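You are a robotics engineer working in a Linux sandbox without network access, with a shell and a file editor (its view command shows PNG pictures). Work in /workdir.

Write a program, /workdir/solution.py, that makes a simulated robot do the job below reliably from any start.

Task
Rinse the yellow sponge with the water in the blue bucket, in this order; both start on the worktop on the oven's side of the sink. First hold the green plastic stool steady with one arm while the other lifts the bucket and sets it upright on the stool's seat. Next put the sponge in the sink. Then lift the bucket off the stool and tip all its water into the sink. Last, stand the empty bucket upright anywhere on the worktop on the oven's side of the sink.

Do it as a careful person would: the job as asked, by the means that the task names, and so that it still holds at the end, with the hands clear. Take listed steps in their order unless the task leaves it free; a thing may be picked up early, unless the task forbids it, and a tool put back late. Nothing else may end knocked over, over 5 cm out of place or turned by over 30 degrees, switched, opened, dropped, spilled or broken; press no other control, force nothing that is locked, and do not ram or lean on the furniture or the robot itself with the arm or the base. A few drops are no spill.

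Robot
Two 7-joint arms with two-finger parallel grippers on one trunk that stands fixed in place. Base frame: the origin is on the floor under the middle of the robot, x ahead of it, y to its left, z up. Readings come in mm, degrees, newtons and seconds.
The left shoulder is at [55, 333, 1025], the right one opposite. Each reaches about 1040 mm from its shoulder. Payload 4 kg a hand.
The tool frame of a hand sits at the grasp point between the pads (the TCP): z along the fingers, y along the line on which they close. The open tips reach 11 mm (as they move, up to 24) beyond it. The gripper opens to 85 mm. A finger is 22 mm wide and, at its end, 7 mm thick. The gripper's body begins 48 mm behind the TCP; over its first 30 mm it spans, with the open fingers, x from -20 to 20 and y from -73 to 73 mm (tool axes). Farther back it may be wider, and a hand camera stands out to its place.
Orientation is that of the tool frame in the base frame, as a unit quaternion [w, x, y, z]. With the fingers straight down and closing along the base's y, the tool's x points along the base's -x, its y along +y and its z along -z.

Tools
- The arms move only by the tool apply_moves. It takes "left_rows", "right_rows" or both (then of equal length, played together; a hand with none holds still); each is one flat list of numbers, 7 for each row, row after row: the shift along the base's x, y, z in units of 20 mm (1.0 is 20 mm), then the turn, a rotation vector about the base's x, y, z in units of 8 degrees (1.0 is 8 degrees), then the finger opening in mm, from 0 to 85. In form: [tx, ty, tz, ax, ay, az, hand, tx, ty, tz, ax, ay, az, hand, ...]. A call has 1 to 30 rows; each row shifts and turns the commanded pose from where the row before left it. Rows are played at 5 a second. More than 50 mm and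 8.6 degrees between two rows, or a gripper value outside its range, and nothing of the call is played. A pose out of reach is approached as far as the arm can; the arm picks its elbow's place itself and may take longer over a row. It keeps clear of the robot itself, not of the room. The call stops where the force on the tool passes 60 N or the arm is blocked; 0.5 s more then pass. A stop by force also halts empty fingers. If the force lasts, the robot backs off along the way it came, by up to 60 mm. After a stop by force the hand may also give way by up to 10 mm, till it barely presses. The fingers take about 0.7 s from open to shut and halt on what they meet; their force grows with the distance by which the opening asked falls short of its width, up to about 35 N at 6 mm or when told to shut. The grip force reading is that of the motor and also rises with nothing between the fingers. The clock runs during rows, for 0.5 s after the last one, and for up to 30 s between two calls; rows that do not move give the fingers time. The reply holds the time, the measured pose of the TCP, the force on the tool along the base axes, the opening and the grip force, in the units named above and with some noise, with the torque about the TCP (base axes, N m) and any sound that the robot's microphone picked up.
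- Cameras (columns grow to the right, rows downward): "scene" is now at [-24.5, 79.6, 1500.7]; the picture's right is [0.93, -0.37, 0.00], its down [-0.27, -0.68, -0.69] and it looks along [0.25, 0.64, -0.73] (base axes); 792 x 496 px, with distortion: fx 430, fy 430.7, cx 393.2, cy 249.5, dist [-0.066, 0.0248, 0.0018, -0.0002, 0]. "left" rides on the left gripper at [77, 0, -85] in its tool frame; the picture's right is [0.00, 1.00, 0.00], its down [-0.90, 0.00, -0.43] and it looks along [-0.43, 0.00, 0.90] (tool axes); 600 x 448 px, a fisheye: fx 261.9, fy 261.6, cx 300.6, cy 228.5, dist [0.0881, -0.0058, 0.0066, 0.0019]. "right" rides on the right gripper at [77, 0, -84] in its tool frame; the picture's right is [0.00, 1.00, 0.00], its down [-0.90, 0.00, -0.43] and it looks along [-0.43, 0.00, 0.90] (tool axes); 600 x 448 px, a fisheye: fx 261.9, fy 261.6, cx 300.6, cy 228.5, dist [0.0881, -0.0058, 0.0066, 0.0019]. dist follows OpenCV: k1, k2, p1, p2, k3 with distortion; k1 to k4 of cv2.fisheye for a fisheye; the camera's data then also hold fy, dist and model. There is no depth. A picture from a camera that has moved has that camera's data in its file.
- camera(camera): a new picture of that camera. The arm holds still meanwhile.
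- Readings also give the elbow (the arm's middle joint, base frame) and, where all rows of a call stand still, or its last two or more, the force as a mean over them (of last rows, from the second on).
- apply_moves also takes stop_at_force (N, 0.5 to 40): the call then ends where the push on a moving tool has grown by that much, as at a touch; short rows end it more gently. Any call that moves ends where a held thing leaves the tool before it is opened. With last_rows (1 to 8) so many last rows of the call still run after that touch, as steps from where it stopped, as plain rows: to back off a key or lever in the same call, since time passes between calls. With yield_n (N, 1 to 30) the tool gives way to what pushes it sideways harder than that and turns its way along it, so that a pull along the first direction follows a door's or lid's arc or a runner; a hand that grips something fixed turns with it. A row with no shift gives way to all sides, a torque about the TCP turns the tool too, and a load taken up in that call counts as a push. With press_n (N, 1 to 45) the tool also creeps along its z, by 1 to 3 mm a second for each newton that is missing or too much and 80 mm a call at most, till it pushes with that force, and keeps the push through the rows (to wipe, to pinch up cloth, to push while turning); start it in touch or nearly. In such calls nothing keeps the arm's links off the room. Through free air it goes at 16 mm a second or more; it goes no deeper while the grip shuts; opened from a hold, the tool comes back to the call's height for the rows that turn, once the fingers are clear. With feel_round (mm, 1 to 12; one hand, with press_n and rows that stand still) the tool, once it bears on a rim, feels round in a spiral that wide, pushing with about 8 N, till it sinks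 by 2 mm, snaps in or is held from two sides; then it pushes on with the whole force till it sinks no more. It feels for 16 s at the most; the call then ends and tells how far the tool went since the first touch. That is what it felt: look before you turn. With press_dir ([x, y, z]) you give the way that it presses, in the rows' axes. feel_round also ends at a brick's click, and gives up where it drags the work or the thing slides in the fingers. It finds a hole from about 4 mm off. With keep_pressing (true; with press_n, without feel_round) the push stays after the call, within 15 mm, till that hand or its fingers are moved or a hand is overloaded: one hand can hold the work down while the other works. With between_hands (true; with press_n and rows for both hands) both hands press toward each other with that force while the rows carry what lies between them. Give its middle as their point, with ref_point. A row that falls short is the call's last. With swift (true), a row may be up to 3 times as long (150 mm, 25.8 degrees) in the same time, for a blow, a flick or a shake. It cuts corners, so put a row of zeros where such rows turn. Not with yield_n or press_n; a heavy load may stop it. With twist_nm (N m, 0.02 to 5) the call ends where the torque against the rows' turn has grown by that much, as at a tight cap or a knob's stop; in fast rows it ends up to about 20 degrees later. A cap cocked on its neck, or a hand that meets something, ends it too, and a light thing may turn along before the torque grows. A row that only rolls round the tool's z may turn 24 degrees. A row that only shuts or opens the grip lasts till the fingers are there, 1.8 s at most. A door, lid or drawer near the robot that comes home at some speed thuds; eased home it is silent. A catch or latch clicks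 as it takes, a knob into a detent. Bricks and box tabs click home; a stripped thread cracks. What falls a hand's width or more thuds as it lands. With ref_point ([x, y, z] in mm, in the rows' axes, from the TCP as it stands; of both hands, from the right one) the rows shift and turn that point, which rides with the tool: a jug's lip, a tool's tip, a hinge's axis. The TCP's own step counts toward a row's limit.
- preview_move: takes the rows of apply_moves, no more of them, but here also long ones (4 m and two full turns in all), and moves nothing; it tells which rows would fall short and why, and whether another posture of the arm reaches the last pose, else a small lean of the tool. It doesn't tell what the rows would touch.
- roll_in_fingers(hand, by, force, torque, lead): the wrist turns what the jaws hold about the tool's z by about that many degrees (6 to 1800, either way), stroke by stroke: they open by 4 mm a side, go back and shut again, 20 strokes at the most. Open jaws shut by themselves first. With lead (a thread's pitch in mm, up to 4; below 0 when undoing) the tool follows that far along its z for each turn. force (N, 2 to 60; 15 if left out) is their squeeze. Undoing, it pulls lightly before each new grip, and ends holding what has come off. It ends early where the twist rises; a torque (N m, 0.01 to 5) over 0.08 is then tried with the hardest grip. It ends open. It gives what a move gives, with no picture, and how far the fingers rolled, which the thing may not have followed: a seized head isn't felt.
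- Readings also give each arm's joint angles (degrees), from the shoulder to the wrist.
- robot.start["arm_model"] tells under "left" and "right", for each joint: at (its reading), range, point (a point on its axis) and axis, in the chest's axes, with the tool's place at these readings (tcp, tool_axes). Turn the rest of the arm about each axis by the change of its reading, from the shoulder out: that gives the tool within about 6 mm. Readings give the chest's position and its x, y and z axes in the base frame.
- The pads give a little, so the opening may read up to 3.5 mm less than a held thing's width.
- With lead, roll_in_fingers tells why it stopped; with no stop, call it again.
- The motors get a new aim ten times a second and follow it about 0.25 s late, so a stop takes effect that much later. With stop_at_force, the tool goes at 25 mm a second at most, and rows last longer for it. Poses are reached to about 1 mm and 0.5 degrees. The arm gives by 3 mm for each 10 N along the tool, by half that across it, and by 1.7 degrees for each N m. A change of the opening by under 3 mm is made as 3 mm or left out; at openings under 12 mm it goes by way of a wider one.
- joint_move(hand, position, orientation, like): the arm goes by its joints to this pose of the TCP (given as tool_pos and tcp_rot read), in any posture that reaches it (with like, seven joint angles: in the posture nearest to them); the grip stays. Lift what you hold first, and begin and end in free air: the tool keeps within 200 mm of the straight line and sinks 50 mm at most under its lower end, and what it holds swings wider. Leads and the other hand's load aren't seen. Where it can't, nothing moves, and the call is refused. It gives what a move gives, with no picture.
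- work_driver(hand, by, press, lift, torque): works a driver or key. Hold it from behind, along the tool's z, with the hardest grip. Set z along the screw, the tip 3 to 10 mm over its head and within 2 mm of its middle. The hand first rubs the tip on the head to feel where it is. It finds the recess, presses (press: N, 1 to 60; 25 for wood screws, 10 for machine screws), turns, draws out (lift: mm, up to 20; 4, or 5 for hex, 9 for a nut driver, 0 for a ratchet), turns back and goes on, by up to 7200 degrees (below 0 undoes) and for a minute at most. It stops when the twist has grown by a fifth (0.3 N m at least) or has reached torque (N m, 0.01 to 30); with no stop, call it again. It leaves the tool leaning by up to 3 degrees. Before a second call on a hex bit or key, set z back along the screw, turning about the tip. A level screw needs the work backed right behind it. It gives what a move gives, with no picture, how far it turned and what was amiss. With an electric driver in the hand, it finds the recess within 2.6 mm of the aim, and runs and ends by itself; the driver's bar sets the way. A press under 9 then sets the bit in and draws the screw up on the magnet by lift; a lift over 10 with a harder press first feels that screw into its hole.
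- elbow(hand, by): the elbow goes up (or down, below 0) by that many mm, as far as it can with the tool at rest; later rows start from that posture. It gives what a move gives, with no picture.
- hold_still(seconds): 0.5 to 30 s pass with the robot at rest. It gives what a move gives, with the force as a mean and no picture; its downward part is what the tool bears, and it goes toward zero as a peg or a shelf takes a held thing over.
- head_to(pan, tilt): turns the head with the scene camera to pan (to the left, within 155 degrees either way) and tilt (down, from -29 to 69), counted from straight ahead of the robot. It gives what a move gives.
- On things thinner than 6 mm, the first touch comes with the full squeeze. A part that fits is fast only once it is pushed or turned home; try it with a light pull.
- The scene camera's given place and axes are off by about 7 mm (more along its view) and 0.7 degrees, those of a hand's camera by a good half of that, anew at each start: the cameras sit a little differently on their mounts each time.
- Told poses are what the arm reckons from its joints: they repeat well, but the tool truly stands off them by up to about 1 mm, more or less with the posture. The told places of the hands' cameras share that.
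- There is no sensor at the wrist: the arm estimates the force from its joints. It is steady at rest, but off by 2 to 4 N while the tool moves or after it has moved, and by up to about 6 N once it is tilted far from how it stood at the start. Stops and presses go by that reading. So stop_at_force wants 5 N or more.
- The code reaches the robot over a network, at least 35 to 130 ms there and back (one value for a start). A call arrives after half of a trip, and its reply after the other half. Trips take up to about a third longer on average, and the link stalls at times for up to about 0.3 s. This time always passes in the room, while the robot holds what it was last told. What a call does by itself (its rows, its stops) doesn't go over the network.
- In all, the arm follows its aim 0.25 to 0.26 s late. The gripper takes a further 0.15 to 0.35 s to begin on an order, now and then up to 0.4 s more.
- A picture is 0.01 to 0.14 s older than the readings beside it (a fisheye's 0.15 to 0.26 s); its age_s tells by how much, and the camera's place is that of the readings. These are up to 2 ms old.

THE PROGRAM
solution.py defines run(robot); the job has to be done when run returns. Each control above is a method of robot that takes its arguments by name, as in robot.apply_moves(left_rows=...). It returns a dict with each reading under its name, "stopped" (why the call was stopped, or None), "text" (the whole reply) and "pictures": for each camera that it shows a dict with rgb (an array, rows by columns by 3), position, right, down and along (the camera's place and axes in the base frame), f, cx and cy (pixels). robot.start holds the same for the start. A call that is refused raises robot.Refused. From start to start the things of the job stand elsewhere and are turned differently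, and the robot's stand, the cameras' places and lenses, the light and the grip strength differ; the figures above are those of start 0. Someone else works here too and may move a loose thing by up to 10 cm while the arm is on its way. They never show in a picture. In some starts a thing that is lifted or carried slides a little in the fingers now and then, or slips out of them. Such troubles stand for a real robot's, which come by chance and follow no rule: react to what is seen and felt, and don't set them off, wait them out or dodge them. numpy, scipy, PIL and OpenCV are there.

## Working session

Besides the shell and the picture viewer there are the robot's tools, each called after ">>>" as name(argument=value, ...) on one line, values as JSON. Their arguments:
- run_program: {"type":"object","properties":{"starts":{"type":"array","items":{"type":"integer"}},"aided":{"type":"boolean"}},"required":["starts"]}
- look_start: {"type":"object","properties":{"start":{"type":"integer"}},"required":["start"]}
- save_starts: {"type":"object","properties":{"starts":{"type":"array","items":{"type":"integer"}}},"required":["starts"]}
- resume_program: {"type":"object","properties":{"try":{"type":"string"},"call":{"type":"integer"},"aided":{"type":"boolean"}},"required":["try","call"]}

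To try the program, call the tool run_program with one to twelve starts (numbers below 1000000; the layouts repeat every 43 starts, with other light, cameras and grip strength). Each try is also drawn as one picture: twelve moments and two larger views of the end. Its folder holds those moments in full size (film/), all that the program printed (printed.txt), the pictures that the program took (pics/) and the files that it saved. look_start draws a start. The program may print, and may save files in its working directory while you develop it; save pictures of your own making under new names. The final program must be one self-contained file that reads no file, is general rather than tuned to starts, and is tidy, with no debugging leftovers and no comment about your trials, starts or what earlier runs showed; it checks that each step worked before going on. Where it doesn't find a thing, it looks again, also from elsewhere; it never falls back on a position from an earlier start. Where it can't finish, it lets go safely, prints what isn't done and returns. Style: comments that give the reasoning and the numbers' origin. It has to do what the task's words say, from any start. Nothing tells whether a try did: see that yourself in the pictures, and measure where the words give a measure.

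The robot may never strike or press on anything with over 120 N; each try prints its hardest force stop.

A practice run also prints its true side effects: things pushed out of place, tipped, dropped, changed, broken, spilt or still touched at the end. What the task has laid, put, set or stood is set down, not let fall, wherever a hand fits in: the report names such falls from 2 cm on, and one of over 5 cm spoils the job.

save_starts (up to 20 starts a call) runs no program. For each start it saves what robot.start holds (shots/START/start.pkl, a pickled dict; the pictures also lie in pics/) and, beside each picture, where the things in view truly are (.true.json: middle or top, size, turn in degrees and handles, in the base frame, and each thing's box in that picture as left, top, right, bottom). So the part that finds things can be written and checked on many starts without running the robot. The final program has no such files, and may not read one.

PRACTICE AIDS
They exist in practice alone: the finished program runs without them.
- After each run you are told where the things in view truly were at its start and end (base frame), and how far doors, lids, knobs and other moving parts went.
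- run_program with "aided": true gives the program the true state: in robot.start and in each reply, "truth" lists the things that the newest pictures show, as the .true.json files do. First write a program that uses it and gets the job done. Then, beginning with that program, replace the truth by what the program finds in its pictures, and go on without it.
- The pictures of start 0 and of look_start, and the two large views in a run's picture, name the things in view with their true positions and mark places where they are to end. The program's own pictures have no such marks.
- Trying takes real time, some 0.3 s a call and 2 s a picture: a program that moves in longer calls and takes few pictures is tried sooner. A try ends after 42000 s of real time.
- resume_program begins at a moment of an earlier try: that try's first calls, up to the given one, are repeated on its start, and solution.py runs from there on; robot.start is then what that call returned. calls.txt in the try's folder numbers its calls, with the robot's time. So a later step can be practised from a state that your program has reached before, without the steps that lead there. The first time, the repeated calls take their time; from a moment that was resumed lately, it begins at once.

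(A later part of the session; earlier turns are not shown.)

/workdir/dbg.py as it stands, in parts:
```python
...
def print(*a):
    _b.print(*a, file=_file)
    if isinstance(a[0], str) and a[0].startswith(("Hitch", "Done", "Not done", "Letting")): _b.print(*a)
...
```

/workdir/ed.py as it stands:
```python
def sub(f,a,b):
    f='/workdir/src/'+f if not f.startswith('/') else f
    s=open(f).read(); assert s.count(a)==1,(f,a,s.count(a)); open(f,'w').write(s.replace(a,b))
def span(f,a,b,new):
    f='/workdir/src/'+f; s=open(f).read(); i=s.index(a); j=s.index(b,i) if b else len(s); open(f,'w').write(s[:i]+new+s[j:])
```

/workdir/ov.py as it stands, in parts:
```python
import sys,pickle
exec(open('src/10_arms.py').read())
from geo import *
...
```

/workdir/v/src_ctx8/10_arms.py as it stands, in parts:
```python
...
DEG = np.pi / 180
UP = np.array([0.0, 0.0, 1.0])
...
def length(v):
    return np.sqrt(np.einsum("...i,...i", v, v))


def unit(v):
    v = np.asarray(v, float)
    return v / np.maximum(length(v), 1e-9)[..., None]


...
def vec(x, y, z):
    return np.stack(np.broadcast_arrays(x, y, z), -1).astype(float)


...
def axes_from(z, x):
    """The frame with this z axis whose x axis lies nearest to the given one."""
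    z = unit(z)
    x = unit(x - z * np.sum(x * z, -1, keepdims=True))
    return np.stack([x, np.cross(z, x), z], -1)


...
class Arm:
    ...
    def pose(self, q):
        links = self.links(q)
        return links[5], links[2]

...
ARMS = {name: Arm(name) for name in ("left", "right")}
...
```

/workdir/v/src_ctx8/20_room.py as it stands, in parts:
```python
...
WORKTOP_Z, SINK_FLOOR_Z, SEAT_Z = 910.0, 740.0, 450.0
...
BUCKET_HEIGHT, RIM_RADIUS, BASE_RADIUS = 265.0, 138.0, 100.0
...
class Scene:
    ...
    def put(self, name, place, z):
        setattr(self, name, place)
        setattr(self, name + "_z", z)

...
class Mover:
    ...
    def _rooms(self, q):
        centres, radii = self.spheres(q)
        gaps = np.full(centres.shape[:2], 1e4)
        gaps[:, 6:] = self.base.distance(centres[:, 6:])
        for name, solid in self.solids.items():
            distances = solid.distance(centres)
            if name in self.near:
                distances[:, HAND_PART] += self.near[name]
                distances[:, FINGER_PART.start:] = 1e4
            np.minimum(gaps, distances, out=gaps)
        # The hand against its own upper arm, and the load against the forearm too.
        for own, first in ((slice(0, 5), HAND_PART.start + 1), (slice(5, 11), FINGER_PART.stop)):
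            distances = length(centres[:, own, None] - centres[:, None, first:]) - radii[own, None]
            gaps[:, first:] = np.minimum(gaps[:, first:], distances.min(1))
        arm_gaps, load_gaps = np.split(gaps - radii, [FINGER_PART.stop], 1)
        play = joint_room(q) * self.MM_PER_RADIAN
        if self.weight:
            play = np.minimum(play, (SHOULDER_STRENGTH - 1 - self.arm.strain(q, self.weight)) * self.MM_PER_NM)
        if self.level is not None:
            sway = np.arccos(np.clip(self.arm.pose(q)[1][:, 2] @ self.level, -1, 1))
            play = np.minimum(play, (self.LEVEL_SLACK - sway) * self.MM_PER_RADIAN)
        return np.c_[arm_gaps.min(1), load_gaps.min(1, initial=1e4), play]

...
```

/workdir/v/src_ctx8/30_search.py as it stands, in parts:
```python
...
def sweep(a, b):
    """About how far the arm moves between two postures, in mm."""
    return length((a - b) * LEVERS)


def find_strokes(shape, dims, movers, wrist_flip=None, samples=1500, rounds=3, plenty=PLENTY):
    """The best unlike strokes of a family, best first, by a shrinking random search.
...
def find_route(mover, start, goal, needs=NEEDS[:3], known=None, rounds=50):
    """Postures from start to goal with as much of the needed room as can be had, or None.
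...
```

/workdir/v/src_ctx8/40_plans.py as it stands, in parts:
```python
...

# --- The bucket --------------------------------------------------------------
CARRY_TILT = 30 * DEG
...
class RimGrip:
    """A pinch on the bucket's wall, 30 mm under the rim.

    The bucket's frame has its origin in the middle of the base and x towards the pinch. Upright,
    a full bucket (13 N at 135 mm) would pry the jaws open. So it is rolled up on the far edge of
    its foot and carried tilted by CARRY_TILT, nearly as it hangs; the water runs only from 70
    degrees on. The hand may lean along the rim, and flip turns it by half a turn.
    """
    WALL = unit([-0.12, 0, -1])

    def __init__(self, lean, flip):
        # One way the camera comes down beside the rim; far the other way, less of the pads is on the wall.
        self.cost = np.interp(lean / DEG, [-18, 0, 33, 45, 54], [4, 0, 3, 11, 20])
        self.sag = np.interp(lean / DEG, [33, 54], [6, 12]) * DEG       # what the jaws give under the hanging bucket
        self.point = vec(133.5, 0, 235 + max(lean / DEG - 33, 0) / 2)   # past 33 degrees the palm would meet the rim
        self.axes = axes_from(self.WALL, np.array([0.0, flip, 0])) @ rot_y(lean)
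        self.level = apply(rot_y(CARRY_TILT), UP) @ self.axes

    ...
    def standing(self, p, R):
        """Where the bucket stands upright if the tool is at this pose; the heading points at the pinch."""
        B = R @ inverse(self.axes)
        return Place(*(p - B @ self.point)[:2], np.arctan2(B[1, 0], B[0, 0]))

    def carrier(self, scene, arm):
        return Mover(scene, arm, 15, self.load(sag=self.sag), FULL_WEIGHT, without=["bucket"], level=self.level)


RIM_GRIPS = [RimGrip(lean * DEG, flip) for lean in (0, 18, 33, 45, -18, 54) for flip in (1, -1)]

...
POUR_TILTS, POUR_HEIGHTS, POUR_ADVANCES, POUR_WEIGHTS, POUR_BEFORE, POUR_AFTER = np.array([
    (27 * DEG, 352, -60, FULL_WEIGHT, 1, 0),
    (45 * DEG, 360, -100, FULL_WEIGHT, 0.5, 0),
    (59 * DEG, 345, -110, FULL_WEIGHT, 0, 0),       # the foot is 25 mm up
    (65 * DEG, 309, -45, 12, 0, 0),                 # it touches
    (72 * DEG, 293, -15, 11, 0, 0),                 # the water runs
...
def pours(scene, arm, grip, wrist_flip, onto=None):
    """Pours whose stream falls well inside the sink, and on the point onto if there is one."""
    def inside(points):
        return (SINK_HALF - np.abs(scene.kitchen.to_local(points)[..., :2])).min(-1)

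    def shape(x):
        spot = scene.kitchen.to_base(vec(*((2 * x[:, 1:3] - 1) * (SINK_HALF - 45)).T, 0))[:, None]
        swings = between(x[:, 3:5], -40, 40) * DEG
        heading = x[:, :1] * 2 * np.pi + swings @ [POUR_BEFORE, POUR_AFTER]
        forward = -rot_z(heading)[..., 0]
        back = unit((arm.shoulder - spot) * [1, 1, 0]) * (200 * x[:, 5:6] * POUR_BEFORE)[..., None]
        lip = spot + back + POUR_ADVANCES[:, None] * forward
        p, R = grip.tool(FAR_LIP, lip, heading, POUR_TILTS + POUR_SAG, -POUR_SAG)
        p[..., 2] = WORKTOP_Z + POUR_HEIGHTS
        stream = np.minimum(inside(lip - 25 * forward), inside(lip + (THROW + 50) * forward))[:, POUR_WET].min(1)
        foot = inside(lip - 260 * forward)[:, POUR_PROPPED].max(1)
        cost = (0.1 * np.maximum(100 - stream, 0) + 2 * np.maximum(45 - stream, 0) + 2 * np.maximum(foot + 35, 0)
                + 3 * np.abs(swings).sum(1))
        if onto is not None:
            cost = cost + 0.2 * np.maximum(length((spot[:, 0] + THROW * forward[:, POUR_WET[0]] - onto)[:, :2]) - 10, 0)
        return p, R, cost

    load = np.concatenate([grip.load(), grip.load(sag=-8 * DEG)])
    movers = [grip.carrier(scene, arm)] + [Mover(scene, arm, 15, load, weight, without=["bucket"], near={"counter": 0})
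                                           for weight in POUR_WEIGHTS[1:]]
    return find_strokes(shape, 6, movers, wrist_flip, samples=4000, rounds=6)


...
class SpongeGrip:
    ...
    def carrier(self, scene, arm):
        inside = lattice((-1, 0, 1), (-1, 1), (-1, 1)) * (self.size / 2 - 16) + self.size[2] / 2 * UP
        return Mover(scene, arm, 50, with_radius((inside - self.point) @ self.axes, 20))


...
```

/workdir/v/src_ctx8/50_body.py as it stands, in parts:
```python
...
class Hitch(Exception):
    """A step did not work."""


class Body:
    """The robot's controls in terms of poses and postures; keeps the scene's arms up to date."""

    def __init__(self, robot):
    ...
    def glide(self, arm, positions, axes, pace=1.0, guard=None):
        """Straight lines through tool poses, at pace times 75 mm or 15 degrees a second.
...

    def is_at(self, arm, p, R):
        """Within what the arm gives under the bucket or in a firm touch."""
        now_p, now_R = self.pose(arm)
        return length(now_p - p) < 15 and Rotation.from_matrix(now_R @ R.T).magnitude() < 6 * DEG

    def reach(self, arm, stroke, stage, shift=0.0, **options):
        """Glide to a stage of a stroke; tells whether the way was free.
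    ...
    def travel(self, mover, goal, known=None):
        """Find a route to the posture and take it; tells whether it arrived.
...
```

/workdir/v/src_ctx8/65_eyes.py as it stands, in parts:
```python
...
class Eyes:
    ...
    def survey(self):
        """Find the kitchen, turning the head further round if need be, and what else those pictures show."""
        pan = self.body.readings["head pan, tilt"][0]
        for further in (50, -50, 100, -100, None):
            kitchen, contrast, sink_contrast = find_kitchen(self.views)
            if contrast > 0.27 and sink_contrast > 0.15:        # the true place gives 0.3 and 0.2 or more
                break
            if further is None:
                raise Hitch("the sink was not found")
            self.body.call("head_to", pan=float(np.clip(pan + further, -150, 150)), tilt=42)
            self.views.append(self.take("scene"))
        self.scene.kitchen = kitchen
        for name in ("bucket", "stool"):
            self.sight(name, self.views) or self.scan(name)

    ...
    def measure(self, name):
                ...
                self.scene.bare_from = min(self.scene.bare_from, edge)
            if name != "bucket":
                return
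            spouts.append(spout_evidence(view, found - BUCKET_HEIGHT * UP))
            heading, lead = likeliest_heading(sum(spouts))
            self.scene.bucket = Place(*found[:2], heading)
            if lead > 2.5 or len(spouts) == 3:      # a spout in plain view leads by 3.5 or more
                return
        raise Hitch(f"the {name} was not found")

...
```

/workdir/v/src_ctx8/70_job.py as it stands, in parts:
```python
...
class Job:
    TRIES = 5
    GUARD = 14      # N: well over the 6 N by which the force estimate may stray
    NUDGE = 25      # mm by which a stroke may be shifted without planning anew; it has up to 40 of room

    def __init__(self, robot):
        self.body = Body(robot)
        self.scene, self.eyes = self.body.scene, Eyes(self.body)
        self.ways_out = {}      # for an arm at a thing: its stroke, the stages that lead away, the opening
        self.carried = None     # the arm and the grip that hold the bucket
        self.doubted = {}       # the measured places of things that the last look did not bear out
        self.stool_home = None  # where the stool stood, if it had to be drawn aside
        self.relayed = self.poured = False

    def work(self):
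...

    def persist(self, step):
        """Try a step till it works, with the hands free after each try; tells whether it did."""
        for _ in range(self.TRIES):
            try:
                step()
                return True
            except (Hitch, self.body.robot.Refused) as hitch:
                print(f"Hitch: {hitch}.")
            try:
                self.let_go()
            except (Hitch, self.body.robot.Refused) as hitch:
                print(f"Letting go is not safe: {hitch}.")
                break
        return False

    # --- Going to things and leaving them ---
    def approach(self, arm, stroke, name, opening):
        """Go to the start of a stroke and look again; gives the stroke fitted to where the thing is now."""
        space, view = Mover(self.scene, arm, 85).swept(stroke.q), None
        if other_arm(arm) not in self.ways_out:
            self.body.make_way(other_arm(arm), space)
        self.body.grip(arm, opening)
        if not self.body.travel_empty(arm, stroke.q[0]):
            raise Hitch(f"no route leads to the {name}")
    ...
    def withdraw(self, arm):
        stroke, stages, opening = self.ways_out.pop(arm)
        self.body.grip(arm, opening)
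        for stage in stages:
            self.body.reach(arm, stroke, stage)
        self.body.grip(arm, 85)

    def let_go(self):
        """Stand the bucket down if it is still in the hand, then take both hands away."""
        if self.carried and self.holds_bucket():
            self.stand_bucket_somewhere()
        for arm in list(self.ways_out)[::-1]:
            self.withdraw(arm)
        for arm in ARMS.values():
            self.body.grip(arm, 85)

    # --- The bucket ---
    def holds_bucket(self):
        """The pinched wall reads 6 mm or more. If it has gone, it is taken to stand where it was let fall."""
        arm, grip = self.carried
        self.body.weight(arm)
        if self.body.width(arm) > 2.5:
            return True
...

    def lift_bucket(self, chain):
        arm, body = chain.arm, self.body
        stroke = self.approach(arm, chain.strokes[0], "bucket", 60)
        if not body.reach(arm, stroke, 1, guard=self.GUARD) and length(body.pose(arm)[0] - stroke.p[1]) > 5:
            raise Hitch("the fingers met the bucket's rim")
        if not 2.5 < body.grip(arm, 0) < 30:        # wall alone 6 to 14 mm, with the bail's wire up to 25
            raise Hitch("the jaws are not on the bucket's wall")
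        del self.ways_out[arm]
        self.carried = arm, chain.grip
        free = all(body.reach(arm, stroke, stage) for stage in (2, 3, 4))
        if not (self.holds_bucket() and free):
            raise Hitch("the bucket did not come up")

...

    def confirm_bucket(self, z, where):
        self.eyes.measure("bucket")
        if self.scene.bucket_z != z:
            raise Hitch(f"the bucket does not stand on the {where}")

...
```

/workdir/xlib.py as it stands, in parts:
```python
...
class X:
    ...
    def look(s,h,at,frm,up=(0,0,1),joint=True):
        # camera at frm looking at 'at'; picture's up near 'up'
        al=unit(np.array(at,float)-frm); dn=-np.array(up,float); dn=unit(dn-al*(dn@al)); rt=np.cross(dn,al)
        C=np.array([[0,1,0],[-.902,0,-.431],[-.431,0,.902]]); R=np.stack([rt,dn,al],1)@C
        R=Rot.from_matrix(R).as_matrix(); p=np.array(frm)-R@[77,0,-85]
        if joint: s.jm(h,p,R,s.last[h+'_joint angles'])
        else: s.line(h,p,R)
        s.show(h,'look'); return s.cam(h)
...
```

```bash
cd /workdir && cat src/60_sight.py
```

```text
# ----------------------------------------------------------------------------
# Seeing.
# ----------------------------------------------------------------------------
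def colour_cast(rgb):
    """The colour of grey things in a picture. Walls, floor, worktop and arms are grey and fill most of it."""
    logs = np.log(rgb[::4, ::4].reshape(-1, 3) + 1.0)
    logs = logs[(logs.min(1) > np.log(50)) & (logs.max(1) < np.log(245))]
    tints = logs - logs.mean(1, keepdims=True)
    cast = np.median(tints, 0)
    for _ in range(3):
        gaps = length(tints - cast)
        cast = tints[gaps <= np.percentile(gaps, 40)].mean(0)
    return np.exp(cast)


class View:
    """A picture with its camera's geometry, its colours freed of the cast."""

    def __init__(self, picture, cast, robot_spheres):
        self.position = np.array(picture["position"], float)
        self.axes = np.array([picture["right"], picture["down"], picture["along"]], float)
        self.focal = np.array([picture["f"], picture["fy"]], float)
        self.centre = np.array([picture["cx"], picture["cy"]], float)
        self.size = np.array(picture["rgb"].shape[1::-1])
        # Both lenses as a table from the angle off the axis to the radius in the picture; the
        # head camera's tangential distortion, about a pixel, is left out.
        k, self.on_hand = picture["dist"], picture["model"] == "fisheye"
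        if self.on_hand:
            self.angles = t = np.linspace(0, 75 * DEG, 300)
            self.radii = t * (1 + k[0] * t ** 2 + k[1] * t ** 4 + k[2] * t ** 6 + k[3] * t ** 8)
        else:
            self.angles = np.linspace(0, 52 * DEG, 300)
            t = np.tan(self.angles)
            self.radii = t * (1 + k[0] * t ** 2 + k[1] * t ** 4 + k[4] * t ** 6)
        # The 6 added keeps the grain of dark pixels from passing for colour.
        smooth = cv2.GaussianBlur(np.float32(picture["rgb"] / cast), (0, 0), 0.8)
        red, green, blue = np.moveaxis(np.log(smooth + 6), -1, 0)
        self.light = (red + green + blue) / 3
        self.blueness, self.greenness = blue - (red + green) / 2, green - red
        self.usable = ~self._covered(robot_spheres)

    def _covered(self, spheres):
        """The pixels that show the robot itself, or the black corners of a fisheye."""
        rays = self.rays(np.moveaxis(np.mgrid[1:self.size[1]:4, 1:self.size[0]:4][::-1], 0, -1))
        to_centres = spheres[:, :3] - self.position
        ratio = (spheres[:, 3] + 6) / length(to_centres)
        apart = ratio < 0.9     # leaves out the spheres round the camera itself
        covered = (rays @ unit(to_centres[apart]).T > np.sqrt(1 - ratio[apart] ** 2)).any(-1)
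        covered |= rays @ self.axes[2] < np.cos(64 * DEG)
        return cv2.resize(np.uint8(covered), tuple(self.size), interpolation=cv2.INTER_NEAREST) > 0

    def project(self, points):
        """Pixels of points; those outside the lens's field land far off the picture."""
        c = (points - self.position) @ self.axes.T
        off_axis = np.arctan2(length(c[..., :2]), c[..., 2])
        radius = np.interp(off_axis, self.angles, self.radii, right=20)
        return unit(c[..., :2]) * radius[..., None] * self.focal + self.centre

    def rays(self, pixels):
        xy = (pixels - self.centre) / self.focal
        off_axis = np.interp(length(xy), self.radii, self.angles)[..., None]
        return np.concatenate([unit(xy) * np.sin(off_axis), np.cos(off_axis)], -1) @ self.axes

    def sample(self, image, points):
        """The image's values at points of the room; NaN where they are hidden or out of the picture."""
        pixels = self.project(points)
        where = [pixels[..., 1], pixels[..., 0]]
        shown = ndimage.map_coordinates(self.usable, where, order=0)
        return np.where(shown, ndimage.map_coordinates(image, where, order=1), np.nan)

    def on_plane(self, pixels, z):
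        rays = self.rays(pixels)
        return self.position + rays * ((z - self.position[2]) / np.minimum(rays[..., 2:], -1e-3))

    def blue(self):
        """The bucket reads 0.3 to 1.2 here, everything grey about 0."""
        return self.blueness - 0.28

    def leafy(self, least):
        """Green or yellow: the stool reads 0.2 to 0.5, the sponge 0.35 and more, the beige doors 0.

        Dark things take on a tint from their neighbours, so more is asked of them.
        """
        return 2.5 * self.greenness - self.blueness - 4 * np.maximum(self.blueness, 0) - least - 2 / np.exp(self.light)


# --- Fitting a shape to the outline of a patch of colour -------------------------
class Shape:
    """A thing as upright, tapered blocks.

    Rows of (bottom, top, half length, half width and corner radius at the bottom, flare per mm up,
    rounding of the edges).
    """

    def __init__(self, *rows):
        self.low, self.high, self.half_x, self.half_y, self.corner, self.flare, self.rounding = np.float32(rows).T
        self.height, self.size = float(self.high.max()), float(self.half_x.max())
        self.box = (2 * self.size, 2 * float(self.half_y.max()), self.height)

    def gaps(self, origins, rays, reach):
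        """The signed distance from each block to its own point on each ray. All in the thing's frame."""
        x, y, z = (origins[..., k, None] + reach * rays[..., k, None] for k in range(3))
        x, y = np.abs(x) - self.half_x + self.corner, np.abs(y) - self.half_y + self.corner
        out = np.hypot(np.maximum(x, 0), np.maximum(y, 0)) + np.minimum(np.maximum(x, y), 0)
        out += self.rounding - self.corner - self.flare * (z - self.low)
        up = np.maximum(self.low - z, z - self.high) + self.rounding
        return np.hypot(np.maximum(out, 0), np.maximum(up, 0)) + np.minimum(np.maximum(out, up), 0) - self.rounding

    def closest(self, origins, rays, halvings=8):
        """How far along the rays they come closest to each block, or are deepest in it; by bisection."""
        origins, rays = np.float32(origins), np.float32(rays)
        step = np.hypot(1.5 * self.size, self.height / 2).item()
        reach = np.sum((np.float32(self.height / 2 * UP) - origins) * rays, -1, keepdims=True)
        for _ in range(halvings):
            step /= 2
            reach = np.maximum(reach + step * np.sign(self.gaps(origins, rays, reach - 1)
                                                      - self.gaps(origins, rays, reach + 1)), 1)
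        return reach


BUCKET_SHAPE = Shape((0, 255, 100, 100, 100, 0.125, 6), (248, BUCKET_HEIGHT, *[RIM_RADIUS] * 3, 0, 2))
STOOL_SHAPE = Shape((0, 418, 178, 178, 14, -0.092, 3), (412, SEAT_Z, SEAT_HALF, SEAT_HALF, 20, 0, 10))
SPONGE_SHAPES = [Shape((0, height, long / 2, wide / 2, 9, 0, 2)) for long, wide, height in SPONGE_SIZES]


class Outline:
    """Rays through the edge of some patches in a picture, each with a second ray a pixel further out."""

    def __init__(self, view, patches, most=700):
        inside = np.uint8(patches)
        field = cv2.GaussianBlur(np.float32(inside), (0, 0), 2)
        rows, columns = np.nonzero(inside > cv2.erode(inside, cv2.getStructuringElement(cv2.MORPH_CROSS, (3, 3))))
        pixels = np.c_[columns, rows].astype(float)
        outward = -unit(np.stack([g[rows, columns] for g in np.gradient(field)[::-1]], -1))
        # An edge against the picture's border or the black gripper is no edge of the thing.
        beyond = np.round(pixels + 4 * outward).astype(int)
        real = ((beyond >= 0) & (beyond < view.size)).all(1)
        real[real] = view.light[beyond[real, 1], beyond[real, 0]] > np.log(26)
        self.view, self.stride = view, int(real.sum()) // most + 1
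        self.rays = view.rays(np.stack([pixels, pixels + outward])[:, real][:, ::self.stride])

    def misses(self, shape, base, axes, every=1, reach=None):
        """For stacks of poses: by how much the rays miss the shape, whether their edge faces as
        its own would, and how far away that is."""
        origins = np.float32(apply(inverse(axes), self.view.position - base)[..., None, :])
        on, outside = (np.float32(rays[::every] @ axes) for rays in self.rays)
        if reach is None:
            reach = shape.closest(origins, on, 8 if every == 1 else 6)
        miss = shape.gaps(origins, on, reach).min(-1)
        slope = (shape.gaps(origins, outside, reach).min(-1) - miss) * self.view.focal[0] / reach[..., 0]
        return miss, slope > 0.3, reach


Fit = namedtuple("Fit", "place seen stray firmness view shape swell")


def fit_outline(outline, shape, z, guesses, turnable, expected):
    """The place (x, y, heading) at which the shape, standing at height z, has the outline's edge as its own.

    Edges where something hides the thing lie inside it and drop out as outliers; those outside
    keep some pull. The fit tells how much edge it saw (mm), which share strayed outside, and how
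    much edge fixes its worst-known direction.
    """
    def misses(x, **options):
        return outline.misses(shape, vec(x[..., 0], x[..., 1], z), rot_z(x[..., 2]), **options)

    spread, scores = 0.25 * shape.size, []
    for part in np.array_split(guesses, len(guesses) // 100 + 1):
        miss, facing, _ = misses(part, every=len(outline.rays[0]) // 120 + 1)
        scores.append((np.maximum(1 - (miss / spread) ** 2, 0) * facing - 0.5 * (miss > spread)).sum(1))
    # Where the outline leaves a choice, the thing most likely has not moved.
    scores = np.concatenate(scores) - (0.03 * length(guesses[:, :2] - expected.origin[:2]) if expected else 0)
    steps = np.diag([1, 1, 1 / shape.size])[:3 if turnable else 2]      # each moves the edge by about a millimetre
    # A camera that is off along its view shows the thing some per cent too large or small: that is the swell.
    prior = np.diag([0.03] * len(steps) + [0.02 * len(outline.rays[0])])
    fits = []
    for x in guesses[np.argsort(-scores)[:3]]:
        swell = 0.0
        for slack in np.geomspace(spread, 2.5 + 0.015 * shape.size, 12):
            miss, facing, reach = misses(x)
            change = np.c_[(misses(x + steps, reach=reach)[0] - miss).T, -np.ones(len(miss))]
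            pixel = np.maximum(reach[:, 0], 50) / outline.view.focal[0]
            error = (miss - swell) / (slack + 1.5 * pixel)
            weight = facing * np.where(error > 0, 1 / (1 + error ** 2), np.maximum(1 - error ** 2, 0) ** 2)
            pull = weight * (np.median(pixel) / pixel) ** 2     # near edges suffer least from the camera's errors
            step = np.linalg.solve(change.T @ (pull[:, None] * change) + prior,
                                   change.T @ (pull * (miss - swell)) + prior[-1] * swell)
            x, swell = x - step[:-1] @ steps, np.clip(swell - step[-1], -0.06 * shape.size, 0.06 * shape.size)
        edge, change = weight * (error < 1) * pixel * outline.stride, change[:, :-1]
        fits.append(Fit(Place(*x), edge.sum(), np.mean((error > 2) & (miss < shape.size)),
                        np.linalg.eigvalsh(change.T @ (edge[:, None] * change))[0], outline.view, shape, swell))
    return max(fits, key=lambda fit: fit.seen * (1 - fit.stray))


def find_standing(view, kind, shape, z, allowed, expected=None):
    """Fit a shape of a kind of thing, standing at height z, to the patches of its colour; None if nothing fits.

    It is sought where allowed(points) holds, and within 120 mm of the expected place.
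    """
    colour = kind.colour(view)
    mask = cv2.morphologyEx(np.uint8(colour > 0), cv2.MORPH_OPEN, np.ones((3, 3), np.uint8))
    _, labels, stats, middles = cv2.connectedComponentsWithStats(mask)
    points, pixels = view.on_plane(middles, z + 0.8 * shape.height), stats[:, cv2.CC_STAT_AREA]
    areas = pixels * (length(points - view.position) / view.focal[0]) ** 2
    vivid = np.bincount(labels.ravel(), colour.ravel()) > 0.06 * pixels       # which the background never is
    sizeable = vivid & (areas > 0.03 * shape.size ** 2) & (pixels > 25)
    good, guesses = sizeable & allowed(points), [np.empty((0, 3))]
    if good.any():
        x, y, _ = points[np.argmax(areas * good)]
        around = np.linspace(-1.3, 1.3, 11) * shape.size
        guesses.append(lattice(x + around, y + around, np.arange(0, kind.period + 0.01, 17 * DEG)))
    if expected:
        origin, rays = expected.to_local(view.position) - z * UP, view.rays(middles) @ expected.axes
        good |= sizeable & (shape.gaps(origin, rays, shape.closest(origin, rays)).min(-1) < 120)
        around = np.linspace(-0.8, 0.8, 9) * shape.size
        guesses.append(lattice(expected.origin[0] + around, expected.origin[1] + around, [expected.yaw]))
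    good &= pixels > 0.05 * (pixels * good).max()       # steel handles mirror small bits of it
    outline = Outline(view, ndimage.binary_fill_holes(good[labels])) if good.any() else None
    if outline is None or len(outline.rays[0]) < 20:
        return None
    fit = fit_outline(outline, shape, z, np.concatenate(guesses), kind.period > 0, expected)
    return fit if allowed(fit.place.origin[None])[0] else None


def within(place, low, high):
    """A test for points in a rectangle of a Place's frame."""
    return lambda points: np.all((place.to_local(points)[:, :2] > low) & (place.to_local(points)[:, :2] < high), 1)


# How to know each thing. shapes: the ways it may lie, the usual one first. period: the turn after which
# it looks the same. sure_edge: the mm of its outline that make a sighting sure, enough to take in a
# corner or a good part of the rim.
Kind = namedtuple("Kind", "shapes colour period sure_edge")
KINDS = {"bucket": Kind([BUCKET_SHAPE], View.blue, 0, 200),
         "stool": Kind([STOOL_SHAPE], lambda view: view.leafy(0.09), np.pi / 2, 450),
         "sponge": Kind(SPONGE_SHAPES, lambda view: view.leafy(0.2), np.pi, 150)}


def sure_fit(view, kind, z, allowed, expected):
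    """The fit of a thing that the view shows beyond doubt, or None. An unusual lie has to fit much better."""
    fits = [find_standing(view, kind, shape, z, allowed, expected) for shape in kind.shapes]
    fits = [fit for fit in fits if fit and fit.stray < 0.15
            and fit.seen > kind.sure_edge and fit.firmness > 0.08 * kind.sure_edge]
    return max(fits, key=lambda fit: fit.seen * (1.3 if fit.shape is kind.shapes[0] else 1), default=None)


# --- Which way the bucket is turned ----------------------------------------------
HEADINGS = np.arange(72) * 5 * DEG


def spout_evidence(view, base):
    """For each heading of the bail: how well the rim's outline fits a spout on the opposite side.

    The spout stands out by 9 mm and fades within 25 degrees either way; the lugs, at right angles, by 3 mm.
    """
    rays = Outline(view, ndimage.binary_fill_holes(view.blue() > 0), most=4000).rays[0]
    offsets = view.position + rays * (base[2] + BUCKET_HEIGHT - view.position[2]) / rays[:, 2:] - base
    bulge = length(offsets[:, :2]) - RIM_RADIUS
    # Only where the rim itself is the outline, not the wall under it or something in front.
    wall, rim = BUCKET_SHAPE.gaps(view.position - base, rays, BUCKET_SHAPE.closest(view.position - base, rays)).T
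    on_rim = (bulge > -9) & (bulge < 18) & (rim < wall)
    bins = np.round(np.arctan2(offsets[on_rim, 1], offsets[on_rim, 0]) / HEADINGS[1]).astype(int) % len(HEADINGS)
    seen = np.unique(bins)
    if len(seen) < 20:
        return np.zeros(len(HEADINGS))
    bulge, angle = np.array([np.median(bulge[on_rim][bins == k]) for k in seen]), HEADINGS[seen]
    from_bail = np.abs(wrap(angle - HEADINGS[:, None])) / DEG
    rest = bulge - np.interp(from_bail, [82, 86, 94, 98, 155, 163, 177], [0, 3, 3, 0, 0, 2, 9])
    # What is left is the camera's error: the rim a little larger, off centre or oval.
    smooth = np.stack([angle * 0 + 1, np.cos(angle), np.sin(angle), 0.3 * np.cos(2 * angle), 0.3 * np.sin(2 * angle)], 1)
    weight = np.ones_like(rest)
    for _ in range(5):
        normal = np.einsum("hb,bi,bj->hij", weight, smooth, smooth) + 0.3 * np.eye(5)
        error = rest - np.linalg.solve(normal, ((weight * rest) @ smooth)[..., None])[..., 0] @ smooth.T
        weight = 1 / (1 + (error / 2.5) ** 2)
    return weight.sum(1) * unit(view.position - base - BUCKET_HEIGHT * UP)[2] ** 2      # steep views tell most


def likeliest_heading(evidence):
    """The heading with the most evidence, and its lead over any more than 35 degrees from it."""
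    evidence = ndimage.gaussian_filter1d(evidence, 1, mode="wrap")
    best = HEADINGS[evidence.argmax()]
    return best, evidence.max() - evidence[np.abs(wrap(HEADINGS - best)) > 35 * DEG].max()


# --- The kitchen -----------------------------------------------------------------
def edge_points(*edges):
    """For edges in the worktop's plane (start, end, way to the lighter side): a point and that way every 20 mm."""
    rows = []
    for start, end, lighter in edges:
        points = np.linspace(start, end, int(length(np.subtract(end, start)) / 20) + 1)
        rows.append(np.stack([vec(*points.T, WORKTOP_Z), np.broadcast_to([*lighter, 0], (len(points), 3))], 1))
    return np.concatenate(rows)


# The worktop is lighter than the sink's steel flange, and that is lighter than the bowl.
SINK_EDGES = edge_points(
    ((-250, -225), (250, -225), (0, -1)), ((-274, -200), (-274, 260), (-1, 0)), ((274, -200), (274, 260), (1, 0)),
    ((-190, -187), (190, -187), (0, -1)), ((-230, -150), (-230, 150), (-1, 0)), ((230, -150), (230, 150), (1, 0)),
    ((-190, 179), (190, 179), (0, 1)))
# It is also lighter than the wall, the gap to the oven and the doors under its front edge.
KITCHEN_EDGES = np.concatenate([SINK_EDGES, edge_points(
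    ((-660, 298), (-290, 298), (0, -1)), ((-963, -300), (-963, 20), (1, 0)), ((-940, -319), (900, -319), (0, 1)))])


def grey_light(view):
    """The picture's lightness without the blue bucket, whose outline would pass for an edge."""
    return np.where(cv2.dilate(view.blue(), np.ones((7, 7), np.uint8)) > 0, np.nan, view.light)


def mean_of_seen(layers):
    """The mean over pictures, leaving out those that do not show a point; 0 if none does."""
    return np.nansum(layers, 0) / np.maximum(np.isfinite(layers).sum(0), 1)


def refine_kitchen(views, kitchen):
    """The kitchen's place where its edges are sharpest, their contrast there, and that of the sink's alone."""
    lights = [grey_light(view) for view in views]

    def contrasts(x, reach):
        place = Place(x[0], x[1], x[2] / 500)
        offsets = reach * np.array([[0.5, 1], [-0.5, -1]])[..., None, None]
        sides = place.to_base(KITCHEN_EDGES[:, 0] + offsets * KITCHEN_EDGES[:, 1])
        steps = [np.subtract(*view.sample(light, sides)) for view, light in zip(views, lights)]
        return mean_of_seen(np.tanh(np.array(steps) / 0.25)).mean(0)      # clipped, so that no one edge rules

    x = np.r_[kitchen.origin[:2], kitchen.yaw * 500]
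    for reach in (18, 7):
        x = minimize(lambda x: -contrasts(x, reach).mean(), x, method="Nelder-Mead", options={
            "initial_simplex": x + np.r_[np.zeros((1, 3)), np.eye(3) * reach], "xatol": 0.5, "fatol": 1}).x
    found = contrasts(x, 12)
    return Place(x[0], x[1], x[2] / 500), found.mean(), found[:len(SINK_EDGES)].mean()


def find_kitchen(views):
    """Slide the kitchen's edges over a floor plan of the pictures at worktop height, at every heading."""
    cell, half = 10, 190
    plan = vec(*np.meshgrid(*[np.arange(-half, half + 1) * cell] * 2), WORKTOP_Z)
    layers = [view.sample(cv2.GaussianBlur(grey_light(view), (0, 0), 1.2), plan) for view in views]
    slopes = mean_of_seen(np.tanh(np.array([np.gradient(layer)[::-1] for layer in layers]) / 0.08))
    slopes = np.float32([cv2.GaussianBlur(slope, (0, 0), 1.2) for slope in slopes])
    # The robot stands before the worktop, with the sink within its reach.
    robot = lattice(np.arange(-1100, 700, 15), np.arange(-1050, -440, 15))
    points, lighter = np.moveaxis(KITCHEN_EDGES[::2, :, :2], 1, 0)
    candidates = []
    for yaw in np.arange(0, 360, 3) * DEG:
        axes = rot_z(yaw)[:2, :2]
        origins = -robot @ axes.T
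        cells = np.round((origins[:, None] + points @ axes.T) / cell).astype(int)
        columns, rows = np.moveaxis(np.clip(cells + half, 0, 2 * half), -1, 0)
        score = (slopes[:, rows, columns] * (lighter @ axes.T).T[:, None]).sum((0, 2))
        candidates.append((score.max(), Place(*origins[score.argmax()], yaw)))
    best = sorted(candidates, key=lambda c: -c[0])[:4]
    return max((refine_kitchen(views, place) for _, place in best), key=lambda found: found[1])
```

```bash
cd /workdir && python3 - <<'E'
from ed import *
# --- grip
sub('40_plans.py','"""A pinch on the bucket\'s wall, 30 mm under the rim.','"""A pinch on the bucket\'s wall, 27 mm under the rim.')
span('40_plans.py','        # One way the camera comes down beside the rim;','        self.axes = axes_from(self.WALL','''        # Pads that lie slantwise on the wall slide least. Far that way, less of them is on the wall, as the
        # palm must stay off the rim; the other way, the camera comes down beside it.
        self.cost = np.interp(lean / DEG, [-18, 0, 18, 33, 45, 54], [13, 10, 8, 0, 11, 20])
        self.sag = np.interp(lean / DEG, [33, 54], [6, 12]) * DEG       # what the jaws give under the hanging bucket
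        self.point = vec(131, 0, BUCKET_HEIGHT - np.interp(lean / DEG, [39, 54], [27, 19.5]))
''')
sub('40_plans.py','for lean in (0, 18, 33, 45, -18, 54)','for lean in (33, 18, 0, 45, -18, 54)')
sub('40_plans.py','''        p[..., 2] = WORKTOP_Z + POUR_HEIGHTS
''','''        p[..., 2] = WORKTOP_Z + POUR_HEIGHTS + 25 * x[:, 6:7] * POUR_BEFORE     # it arrives higher where it can
''')
sub('40_plans.py','''+ 3 * np.abs(swings).sum(1))''','''+ 3 * np.abs(swings).sum(1) + 4 * (1 - x[:, 6]))''')
sub('40_plans.py','''return find_strokes(shape, 6, movers, wrist_flip, samples=4000, rounds=6)''','''return find_strokes(shape, 7, movers, wrist_flip, samples=4000, rounds=6)''')
# --- wrist
sub('20_room.py','''            play = np.minimum(play, (self.LEVEL_SLACK - sway) * self.MM_PER_RADIAN)
''','''            # A nearly straight wrist would have to spin to keep the load level, so that counts as a limit too.
            play = np.minimum(play, np.minimum(self.LEVEL_SLACK - sway, 0.4 * np.abs(q[:, 5]) + 2 * DEG)
                              * self.MM_PER_RADIAN)
''')
sub('60_sight.py','"place seen stray firmness view shape swell"','"place seen stray firmness view shape"')
sub('60_sight.py','outline.view, shape, swell))','outline.view, shape))')
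sub('50_body.py','''    """A step did not work."""
''','''    """A step did not work."""


class Unseen(Hitch):
    """A thing was looked for from several places, in vain."""
''')
sub('65_eyes.py','''        raise Hitch(f"the {name} was not found")''','''        if not spouts:
            raise Unseen(f"the {name} was not found")''')
sub('65_eyes.py','raise Hitch("the sink was not found")','raise Unseen("the sink was not found")')
sub('50_body.py','''    def is_at(self, arm, p, R):''','''    def shift(self, arm, by):
        p, R = self.pose(arm)
        self.glide(arm, [p + by], [R])

    def is_at(self, arm, p, R):''')
span('70_job.py','    def persist(self, step):','    # --- Going to things','''    def persist(self, step):
        """Try a step till it works, with the hands free after each try; tells whether it did."""
        vain_searches = 0
        for _ in range(self.TRIES):
            try:
                step()
                return True
            except (Hitch, self.body.robot.Refused) as hitch:
                print(f"Hitch: {hitch}.")
                vain_searches += isinstance(hitch, Unseen)
            if not any(self.let_go() for _ in range(2)) or vain_searches == 2:
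                break
        return False

''')
span('70_job.py','    def let_go(self):','    # --- The bucket ---','''    def let_go(self):
        """Stand the bucket down if it is still in the hand, then take both hands away; tells whether that worked."""
        try:
            if self.carried and self.holds_bucket():
                self.stand_bucket_somewhere()
            for arm in list(self.ways_out)[::-1]:
                self.withdraw(arm)
            for arm in ARMS.values():
                self.body.grip(arm, 85)
        except (Hitch, self.body.robot.Refused) as hitch:
            print(f"Hitch in letting go: {hitch}.")
            return False
        return True

''')
span('70_job.py','    def lift_bucket(self, chain):','    def confirm_bucket','''    def pinch_wall(self, arm):
        """The wall reads 7 to 12 mm. Jaws that halt wider are on the bail's wire too, which is firm enough
        up to 25 mm, or they have snagged with a pad off the wall; a little higher up, they shut properly."""
        if self.body.grip(arm, 0) > 13:
            self.body.grip(arm, 36)
            self.body.shift(arm, 3 * UP)
        if not 2.5 < self.body.grip(arm, 0) < 30:
            raise Hitch("the jaws are not on the bucket's wall")

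    def lift_bucket(self, chain):
        arm, body = chain.arm, self.body
        stroke = self.approach(arm, chain.strokes[0], "bucket", 60)
        if not body.reach(arm, stroke, 1, guard=self.GUARD) and length(body.pose(arm)[0] - stroke.p[1]) > 5:
            raise Hitch("the fingers met the bucket's rim")
        self.pinch_wall(arm)
        del self.ways_out[arm]
        self.carried = arm, chain.grip
        free = all(body.reach(arm, stroke, stage) for stage in (2, 3, 4))
        if not (self.holds_bucket() and free):
            raise Hitch("the bucket did not come up")
        if self.regrips < 2:
            # Sagging in a firm grip, the foot hangs 15 mm lower than it left the ground. If it touches
            # well above that, the wall is sliding out of the jaws, and it is safer to take it anew.
            firm = body.reach(arm, stroke, 3, 25 * UP, guard=7)
            body.reach(arm, stroke, 4)
            if not firm:
                self.regrips += 1
                raise Hitch("the bucket slides in the jaws")

    def set_bucket_down(self, stroke, z, route=None):
        """Put the far edge of its foot down and roll it upright, by feel: it may have slid in the jaws."""
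        (arm, grip), body = self.carried, self.body
        if not body.travel(grip.carrier(self.scene, arm), stroke.q[-1], route):
            raise Hitch("no route leads to the bucket's place")
        if not self.holds_bucket():
            raise Hitch("the bucket slipped out")
        body.reach(arm, stroke, 3, -12 * UP, guard=7)
        slide = np.clip(body.pose(arm)[0][2] - stroke.p[3][2], 0, 35)
        # A foot right under the hand cannot give way to it. With each mm of slide the bucket hangs a third
        # of a degree steeper and its foot 2.8 mm nearer, so the hand first draws back by that much.
        back = unit((stroke.p[1] - grip.standing(stroke.p[1], stroke.R[1]).origin) * [1, 1, 0])
        for stage, way in ((3, UP + 2.8 * back), (2, UP + 2.8 * back), (1, UP)):
            jams = 0
            while not body.reach(arm, stroke, stage, slide * way, guard=18):
                jams += 1
                if jams > 6 or not self.holds_bucket():
                    raise Hitch("the bucket jammed or slipped out as it was rolled upright")
                body.shift(arm, 15 * back)
                slide += 3
        for _ in range(5):      # till the hand sinks no more: then the whole foot bears
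            height = body.pose(arm)[0][2]
            if body.reach(arm, stroke, 1, -8 * UP, guard=self.GUARD) or height - body.pose(arm)[0][2] < 3:
                break
        self.carried = None
        self.scene.put("bucket", grip.standing(*body.pose(arm)), z)
        self.ways_out[arm] = stroke, [0], 60
        self.withdraw(arm)

    def stand_bucket_somewhere(self):
        """On the worktop or on the stool, whichever it hangs nearer to and the arm can get to as it holds it."""
        arm, grip = self.carried
        now, grounds = self.scene.q[arm.name], [(worktop_landings, WORKTOP_Z), (seat_landings, SEAT_Z)]
        for family, z in grounds[::1 if self.body.pose(arm)[0][2] > WORKTOP_Z else -1]:
            for stroke in sorted(family(self.scene, arm, grip, np.sign(now[5])),
                                 key=lambda stroke: 0.01 * sweep(stroke.q[-1], now) - stroke.score)[:4]:
                route = find_route(grip.carrier(self.scene, arm), now, stroke.q[-1])
                if route:
                    return self.set_bucket_down(stroke, z, route)
        raise Hitch("no place for the bucket is within reach")

''')
sub('70_job.py','''        self.relayed = self.poured = False
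''','''        self.regrips = 0        # how often the bucket was set down again because it slid
        self.relayed = self.poured = False
''')
sub('70_job.py','    TRIES = 5\n','    TRIES = 6\n')
s=open('src/10_arms.py').read()
open('src/10_arms.py','w').write('''"""Rinse the sponge with the water in the bucket.

The steps: hold the stool with one arm and set the bucket on it with the other; put the sponge in
the sink; tip the bucket's water over it; stand the empty bucket on the worktop.

The things are found by fitting their shapes to patches of their colours, first from the head and then
from close by with a hand's camera. Moves are planned in a model of the arms and the room, and contacts
are made by feel. Each step is checked, and after a hitch it is tried again from a fresh look.

The parts, in order: geometry, the arms, the room, searching, plans, moving, seeing, the job.
"""
'''+s)
E
./build.sh; export OMP_NUM_THREADS=1; (python3 t2.py $(seq 0 2 42) > v/p_even.txt 2>&1 &) ; timeout 570 python3 t2.py $(seq 1 2 42) > v/p_odd.txt 2>&1; cat v/p_even.txt v/p_odd.txt
```

```text
2274 solution.py
0 A right leg sc 67 ease 34 room 34 grip 0 rooms 40 40 sc 37 38 1s
   pour left 26 grip 0 [40, 40, 40] [39, 31, 38] 26s [-68. -86.] | 
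2 C left press sc 38 ease 29 room 40 grip 1 rooms 40 39 sc 39 29 16s
   pour right 30 grip 1 [40, 40, 40] [39, 35, 40] 5s [-91. -86.] | right sponge 30 [40, 40] miss 39 0s
4 C left leg sc 46 ease -12 room 32 grip 1 rooms 40 17 sc 38 -12 12s
   shift [  19. -139.] right 34 34 left press sc 37 ease 24 room 40 grip 1 rooms 40 28 sc 39 24 76s
   pour right 22 grip 1 [38, 40, 40] [25, 33, 39] 17s [ -98. -102.] | DRAG right 40 29 [-138.   -1.] right sponge -8 [20, 33] miss 85 DRAG right 40 43 [-132.  -77.] right sponge 29 [40, 40] miss 23 2s
6 A right leg sc 68 ease 36 room 37 grip 1 rooms 40 40 sc 38 38 2s
   pour left 21 grip 0 [40, 39, 40] [26, 28, 39] 20s [-146.  -80.] | DRAG left 40 46 [ 68. -71.] left sponge 36 [40, 40] miss 20 1s
8 B NO HOLD 5s
   shift [-59. -68.] left 27 27 right press sc 17 ease 12 room 19 grip 1 rooms 40 24 sc 38 12 36s
   pour left 20 grip 1 [25, 40, 40] [24, 33, 40] 24s [-64. -79.] | DRAG left 37 30 [-108. -181.] left sponge 35 [40, 40] miss 1 1s
10 D right leg sc 52 ease 4 room 37 grip 1 rooms 40 40 sc 4 36 56s
   pour left 17 grip 0 [40, 38, 40] [29, 26, 39] 19s [-152.  -77.] | 
12 A right leg sc 67 ease 36 room 36 grip 1 rooms 40 40 sc 39 39 2s
   pour left 26 grip 0 [40, 40, 40] [32, 32, 39] 23s [-76. -80.] | left sponge 37 [40, 40] miss 6 0s
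14 A right leg sc 67 ease 29 room 29 grip 1 rooms 40 40 sc 39 38 2s
   pour left 28 grip 0 [40, 40, 40] [39, 32, 39] 16s [-152.  -75.] | 
16 D right leg sc 66 ease 34 room 35 grip 0 rooms 40 38 sc 38 35 1s
   pour left 26 grip 0 [40, 38, 40] [39, 29, 39] 18s [-153.  -77.] | left sponge 31 [40, 40] miss 43 0s
18 D right leg sc 65 ease 33 room 34 grip 1 rooms 40 40 sc 38 34 2s
   pour left 24 grip 0 [40, 38, 40] [36, 29, 39] 18s [-153.  -77.] | left sponge 22 [27, 40] miss 56 2s
20 D right leg sc 67 ease 32 room 32 grip 0 rooms 40 40 sc 39 38 5s
   pour left 16 grip 0 [40, 27, 40] [38, 17, 40] 16s [-143.  -80.] | DRAG left 40 47 [-60. -89.] left sponge 24 [27, 38] miss 38 3s
22 A right leg sc 67 ease 36 room 37 grip 0 rooms 40 40 sc 39 38 1s
   pour left 26 grip 0 [40, 40, 40] [39, 30, 37] 24s [-153.  -74.] | 
24 D right leg sc 67 ease 32 room 33 grip 1 rooms 40 40 sc 39 38 2s
   pour left 3 grip 1 [40, 12, 40] [39, 2, 40] 17s [-132.  -67.] | left sponge 28 [40, 40] miss 33 2s
26 A right leg sc 67 ease 37 room 37 grip 1 rooms 40 40 sc 38 38 2s
   pour left 26 grip 0 [40, 40, 40] [38, 32, 38] 4s [-79. -75.] | left sponge 15 [14, 40] miss 8 1s
28 C NO HOLD 2s
   relay [-494. -185.] 35 left leg sc 46 ease 4 room 26 grip 6 rooms 30 7 sc 14 4 42s
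   pour right -5 grip 6 [8, 28, 40] [7, 18, 34] 17s [ 32. -93.] | right sponge 1 [20, 40] miss 63 DRAG right 40 15 [-119.   21.] right sponge 25 [40, 40] miss 59 2s
30 C NO HOLD 4s
1 B right press sc 28 ease 7 room 40 grip 1 rooms 40 16 sc 38 7 24s
   pour left 12 grip 1 [17, 40, 40] [15, 34, 40] 28s [-111.  -41.] | DRAG left 26 25 [-162.  -80.] left sponge 37 [40, 40] miss 7 1s
3 A right leg sc 64 ease 32 room 35 grip 0 rooms 39 35 sc 32 32 6s
   pour left 23 grip 0 [40, 40, 40] [31, 30, 39] 24s [-154.  -65.] | left sponge 24 [25, 40] miss 25 1s
5 B right press sc -18 ease -26 room 0 grip 1 rooms 40 11 sc 3 -26 9s
   shift [-139.  -13.] left 35 32 right press sc 32 ease 17 room 40 grip 0 rooms 40 40 sc 30 17 48s
   pour left 26 grip 0 [40, 40, 40] [34, 33, 40] 4s [ 43. -90.] | left sponge 26 [33, 40] miss 17 1s
7 A right leg sc 67 ease 33 room 33 grip 0 rooms 40 40 sc 39 38 1s
   pour left 27 grip 0 [40, 40, 40] [39, 32, 38] 17s [-151.  -73.] | DRAG left 31 31 [  86. -132.] left sponge 31 [40, 40] miss 30 1s
9 D right leg sc 66 ease 32 room 33 grip 0 rooms 40 39 sc 39 37 1s
   pour left 17 grip 0 [40, 37, 40] [38, 21, 38] 21s [-150.  -79.] | left sponge 33 [40, 40] miss 41 0s
11 A right leg sc 68 ease 34 room 35 grip 1 rooms 40 40 sc 38 39 2s
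   pour left 14 grip 6 [34, 40, 40] [30, 30, 39] 16s [-153.  -74.] | left sponge 13 [13, 40] miss 50 1s
13 B NO HOLD 3s
   shift [-59. -68.] left 33 31 right press sc 37 ease 25 room 28 grip 0 rooms 40 40 sc 39 27 35s
   pour left 21 grip 0 [40, 40, 40] [39, 30, 40] 25s [ 31. -91.] | left sponge 5 [17, 40] miss 5 1s
15 B right press sc 19 ease 3 room 7 grip 0 rooms 40 39 sc 38 34 8s
   pour left 23 grip 1 [40, 40, 40] [27, 36, 38] 4s [-87. -72.] | left sponge 15 [40, 39] miss 27 1s
17 A right leg sc 67 ease 30 room 31 grip 1 rooms 40 40 sc 39 39 2s
   pour left 28 grip 0 [40, 40, 40] [38, 33, 39] 23s [-155.  -64.] | 
19 A right leg sc 67 ease 35 room 36 grip 0 rooms 40 40 sc 39 39 2s
   pour left 24 grip 0 [40, 39, 40] [39, 30, 38] 23s [-141.  -73.] | left sponge -8 [12, 40] miss 77 DRAG left 40 44 [  74. -113.] left sponge 37 [40, 40] miss 12 1s
21 B right press sc 23 ease 4 room 28 grip 1 rooms 40 22 sc 4 7 13s
   pour left 14 grip 0 [22, 34, 40] [21, 22, 40] 24s [-36. -85.] | DRAG left 40 35 [-142. -169.] left sponge 32 [34, 40] miss 9 1s
23 D right leg sc 63 ease 30 room 35 grip 1 rooms 40 40 sc 39 30 5s
   pour left 23 grip 0 [40, 37, 40] [37, 27, 39] 18s [-152.  -76.] | left sponge 31 [35, 40] miss 43 0s
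25 A right leg sc 67 ease 36 room 36 grip 1 rooms 40 40 sc 37 38 2s
   pour left 24 grip 0 [40, 40, 40] [39, 29, 38] 21s [-73. -87.] | 
27 B right press sc 1 ease -18 room 15 grip 1 rooms 40 9 sc 3 -18 16s
   shift [-135.   37.] left 30 30 right press sc 38 ease 28 room 40 grip 0 rooms 40 40 sc 38 28 58s
   pour left 21 grip 1 [40, 40, 40] [28, 32, 40] 25s [-100.  -55.] | left sponge 36 [40, 40] miss 6 0s
29 E left leg sc 57 ease 31 room 32 grip 11 rooms 40 40 sc 38 38 2s
   pour right 32 grip 1 [40, 40, 40] [38, 38, 39] 4s [-78. -73.] | right sponge 30 [40, 40] miss 6 1s
31 B right press sc 21 ease 7 room 11 grip 0 rooms 40 40 sc 37 30 12s
   pour left 24 grip 1 [40, 40, 40] [28, 36, 40] 4s [-87. -73.] | left sponge 30 [40, 40] miss 18 1s
33 A right leg sc 67 ease 34 room 35 grip 1 rooms 40 40 sc 39 38 2s
   pour left 22 grip 0 [40, 36, 40] [31, 27, 39] 18s [-149.  -78.] | 
35 D right leg sc 66 ease 34 room 34 grip 0 rooms 40 40 sc 39 38 1s
   pour left 12 grip 6 [40, 35, 40] [38, 26, 39] 16s [-150.  -76.] | 
37 B right press sc 25 ease -2 room 33 grip 1 rooms 40 13 sc 38 -2 14s
```

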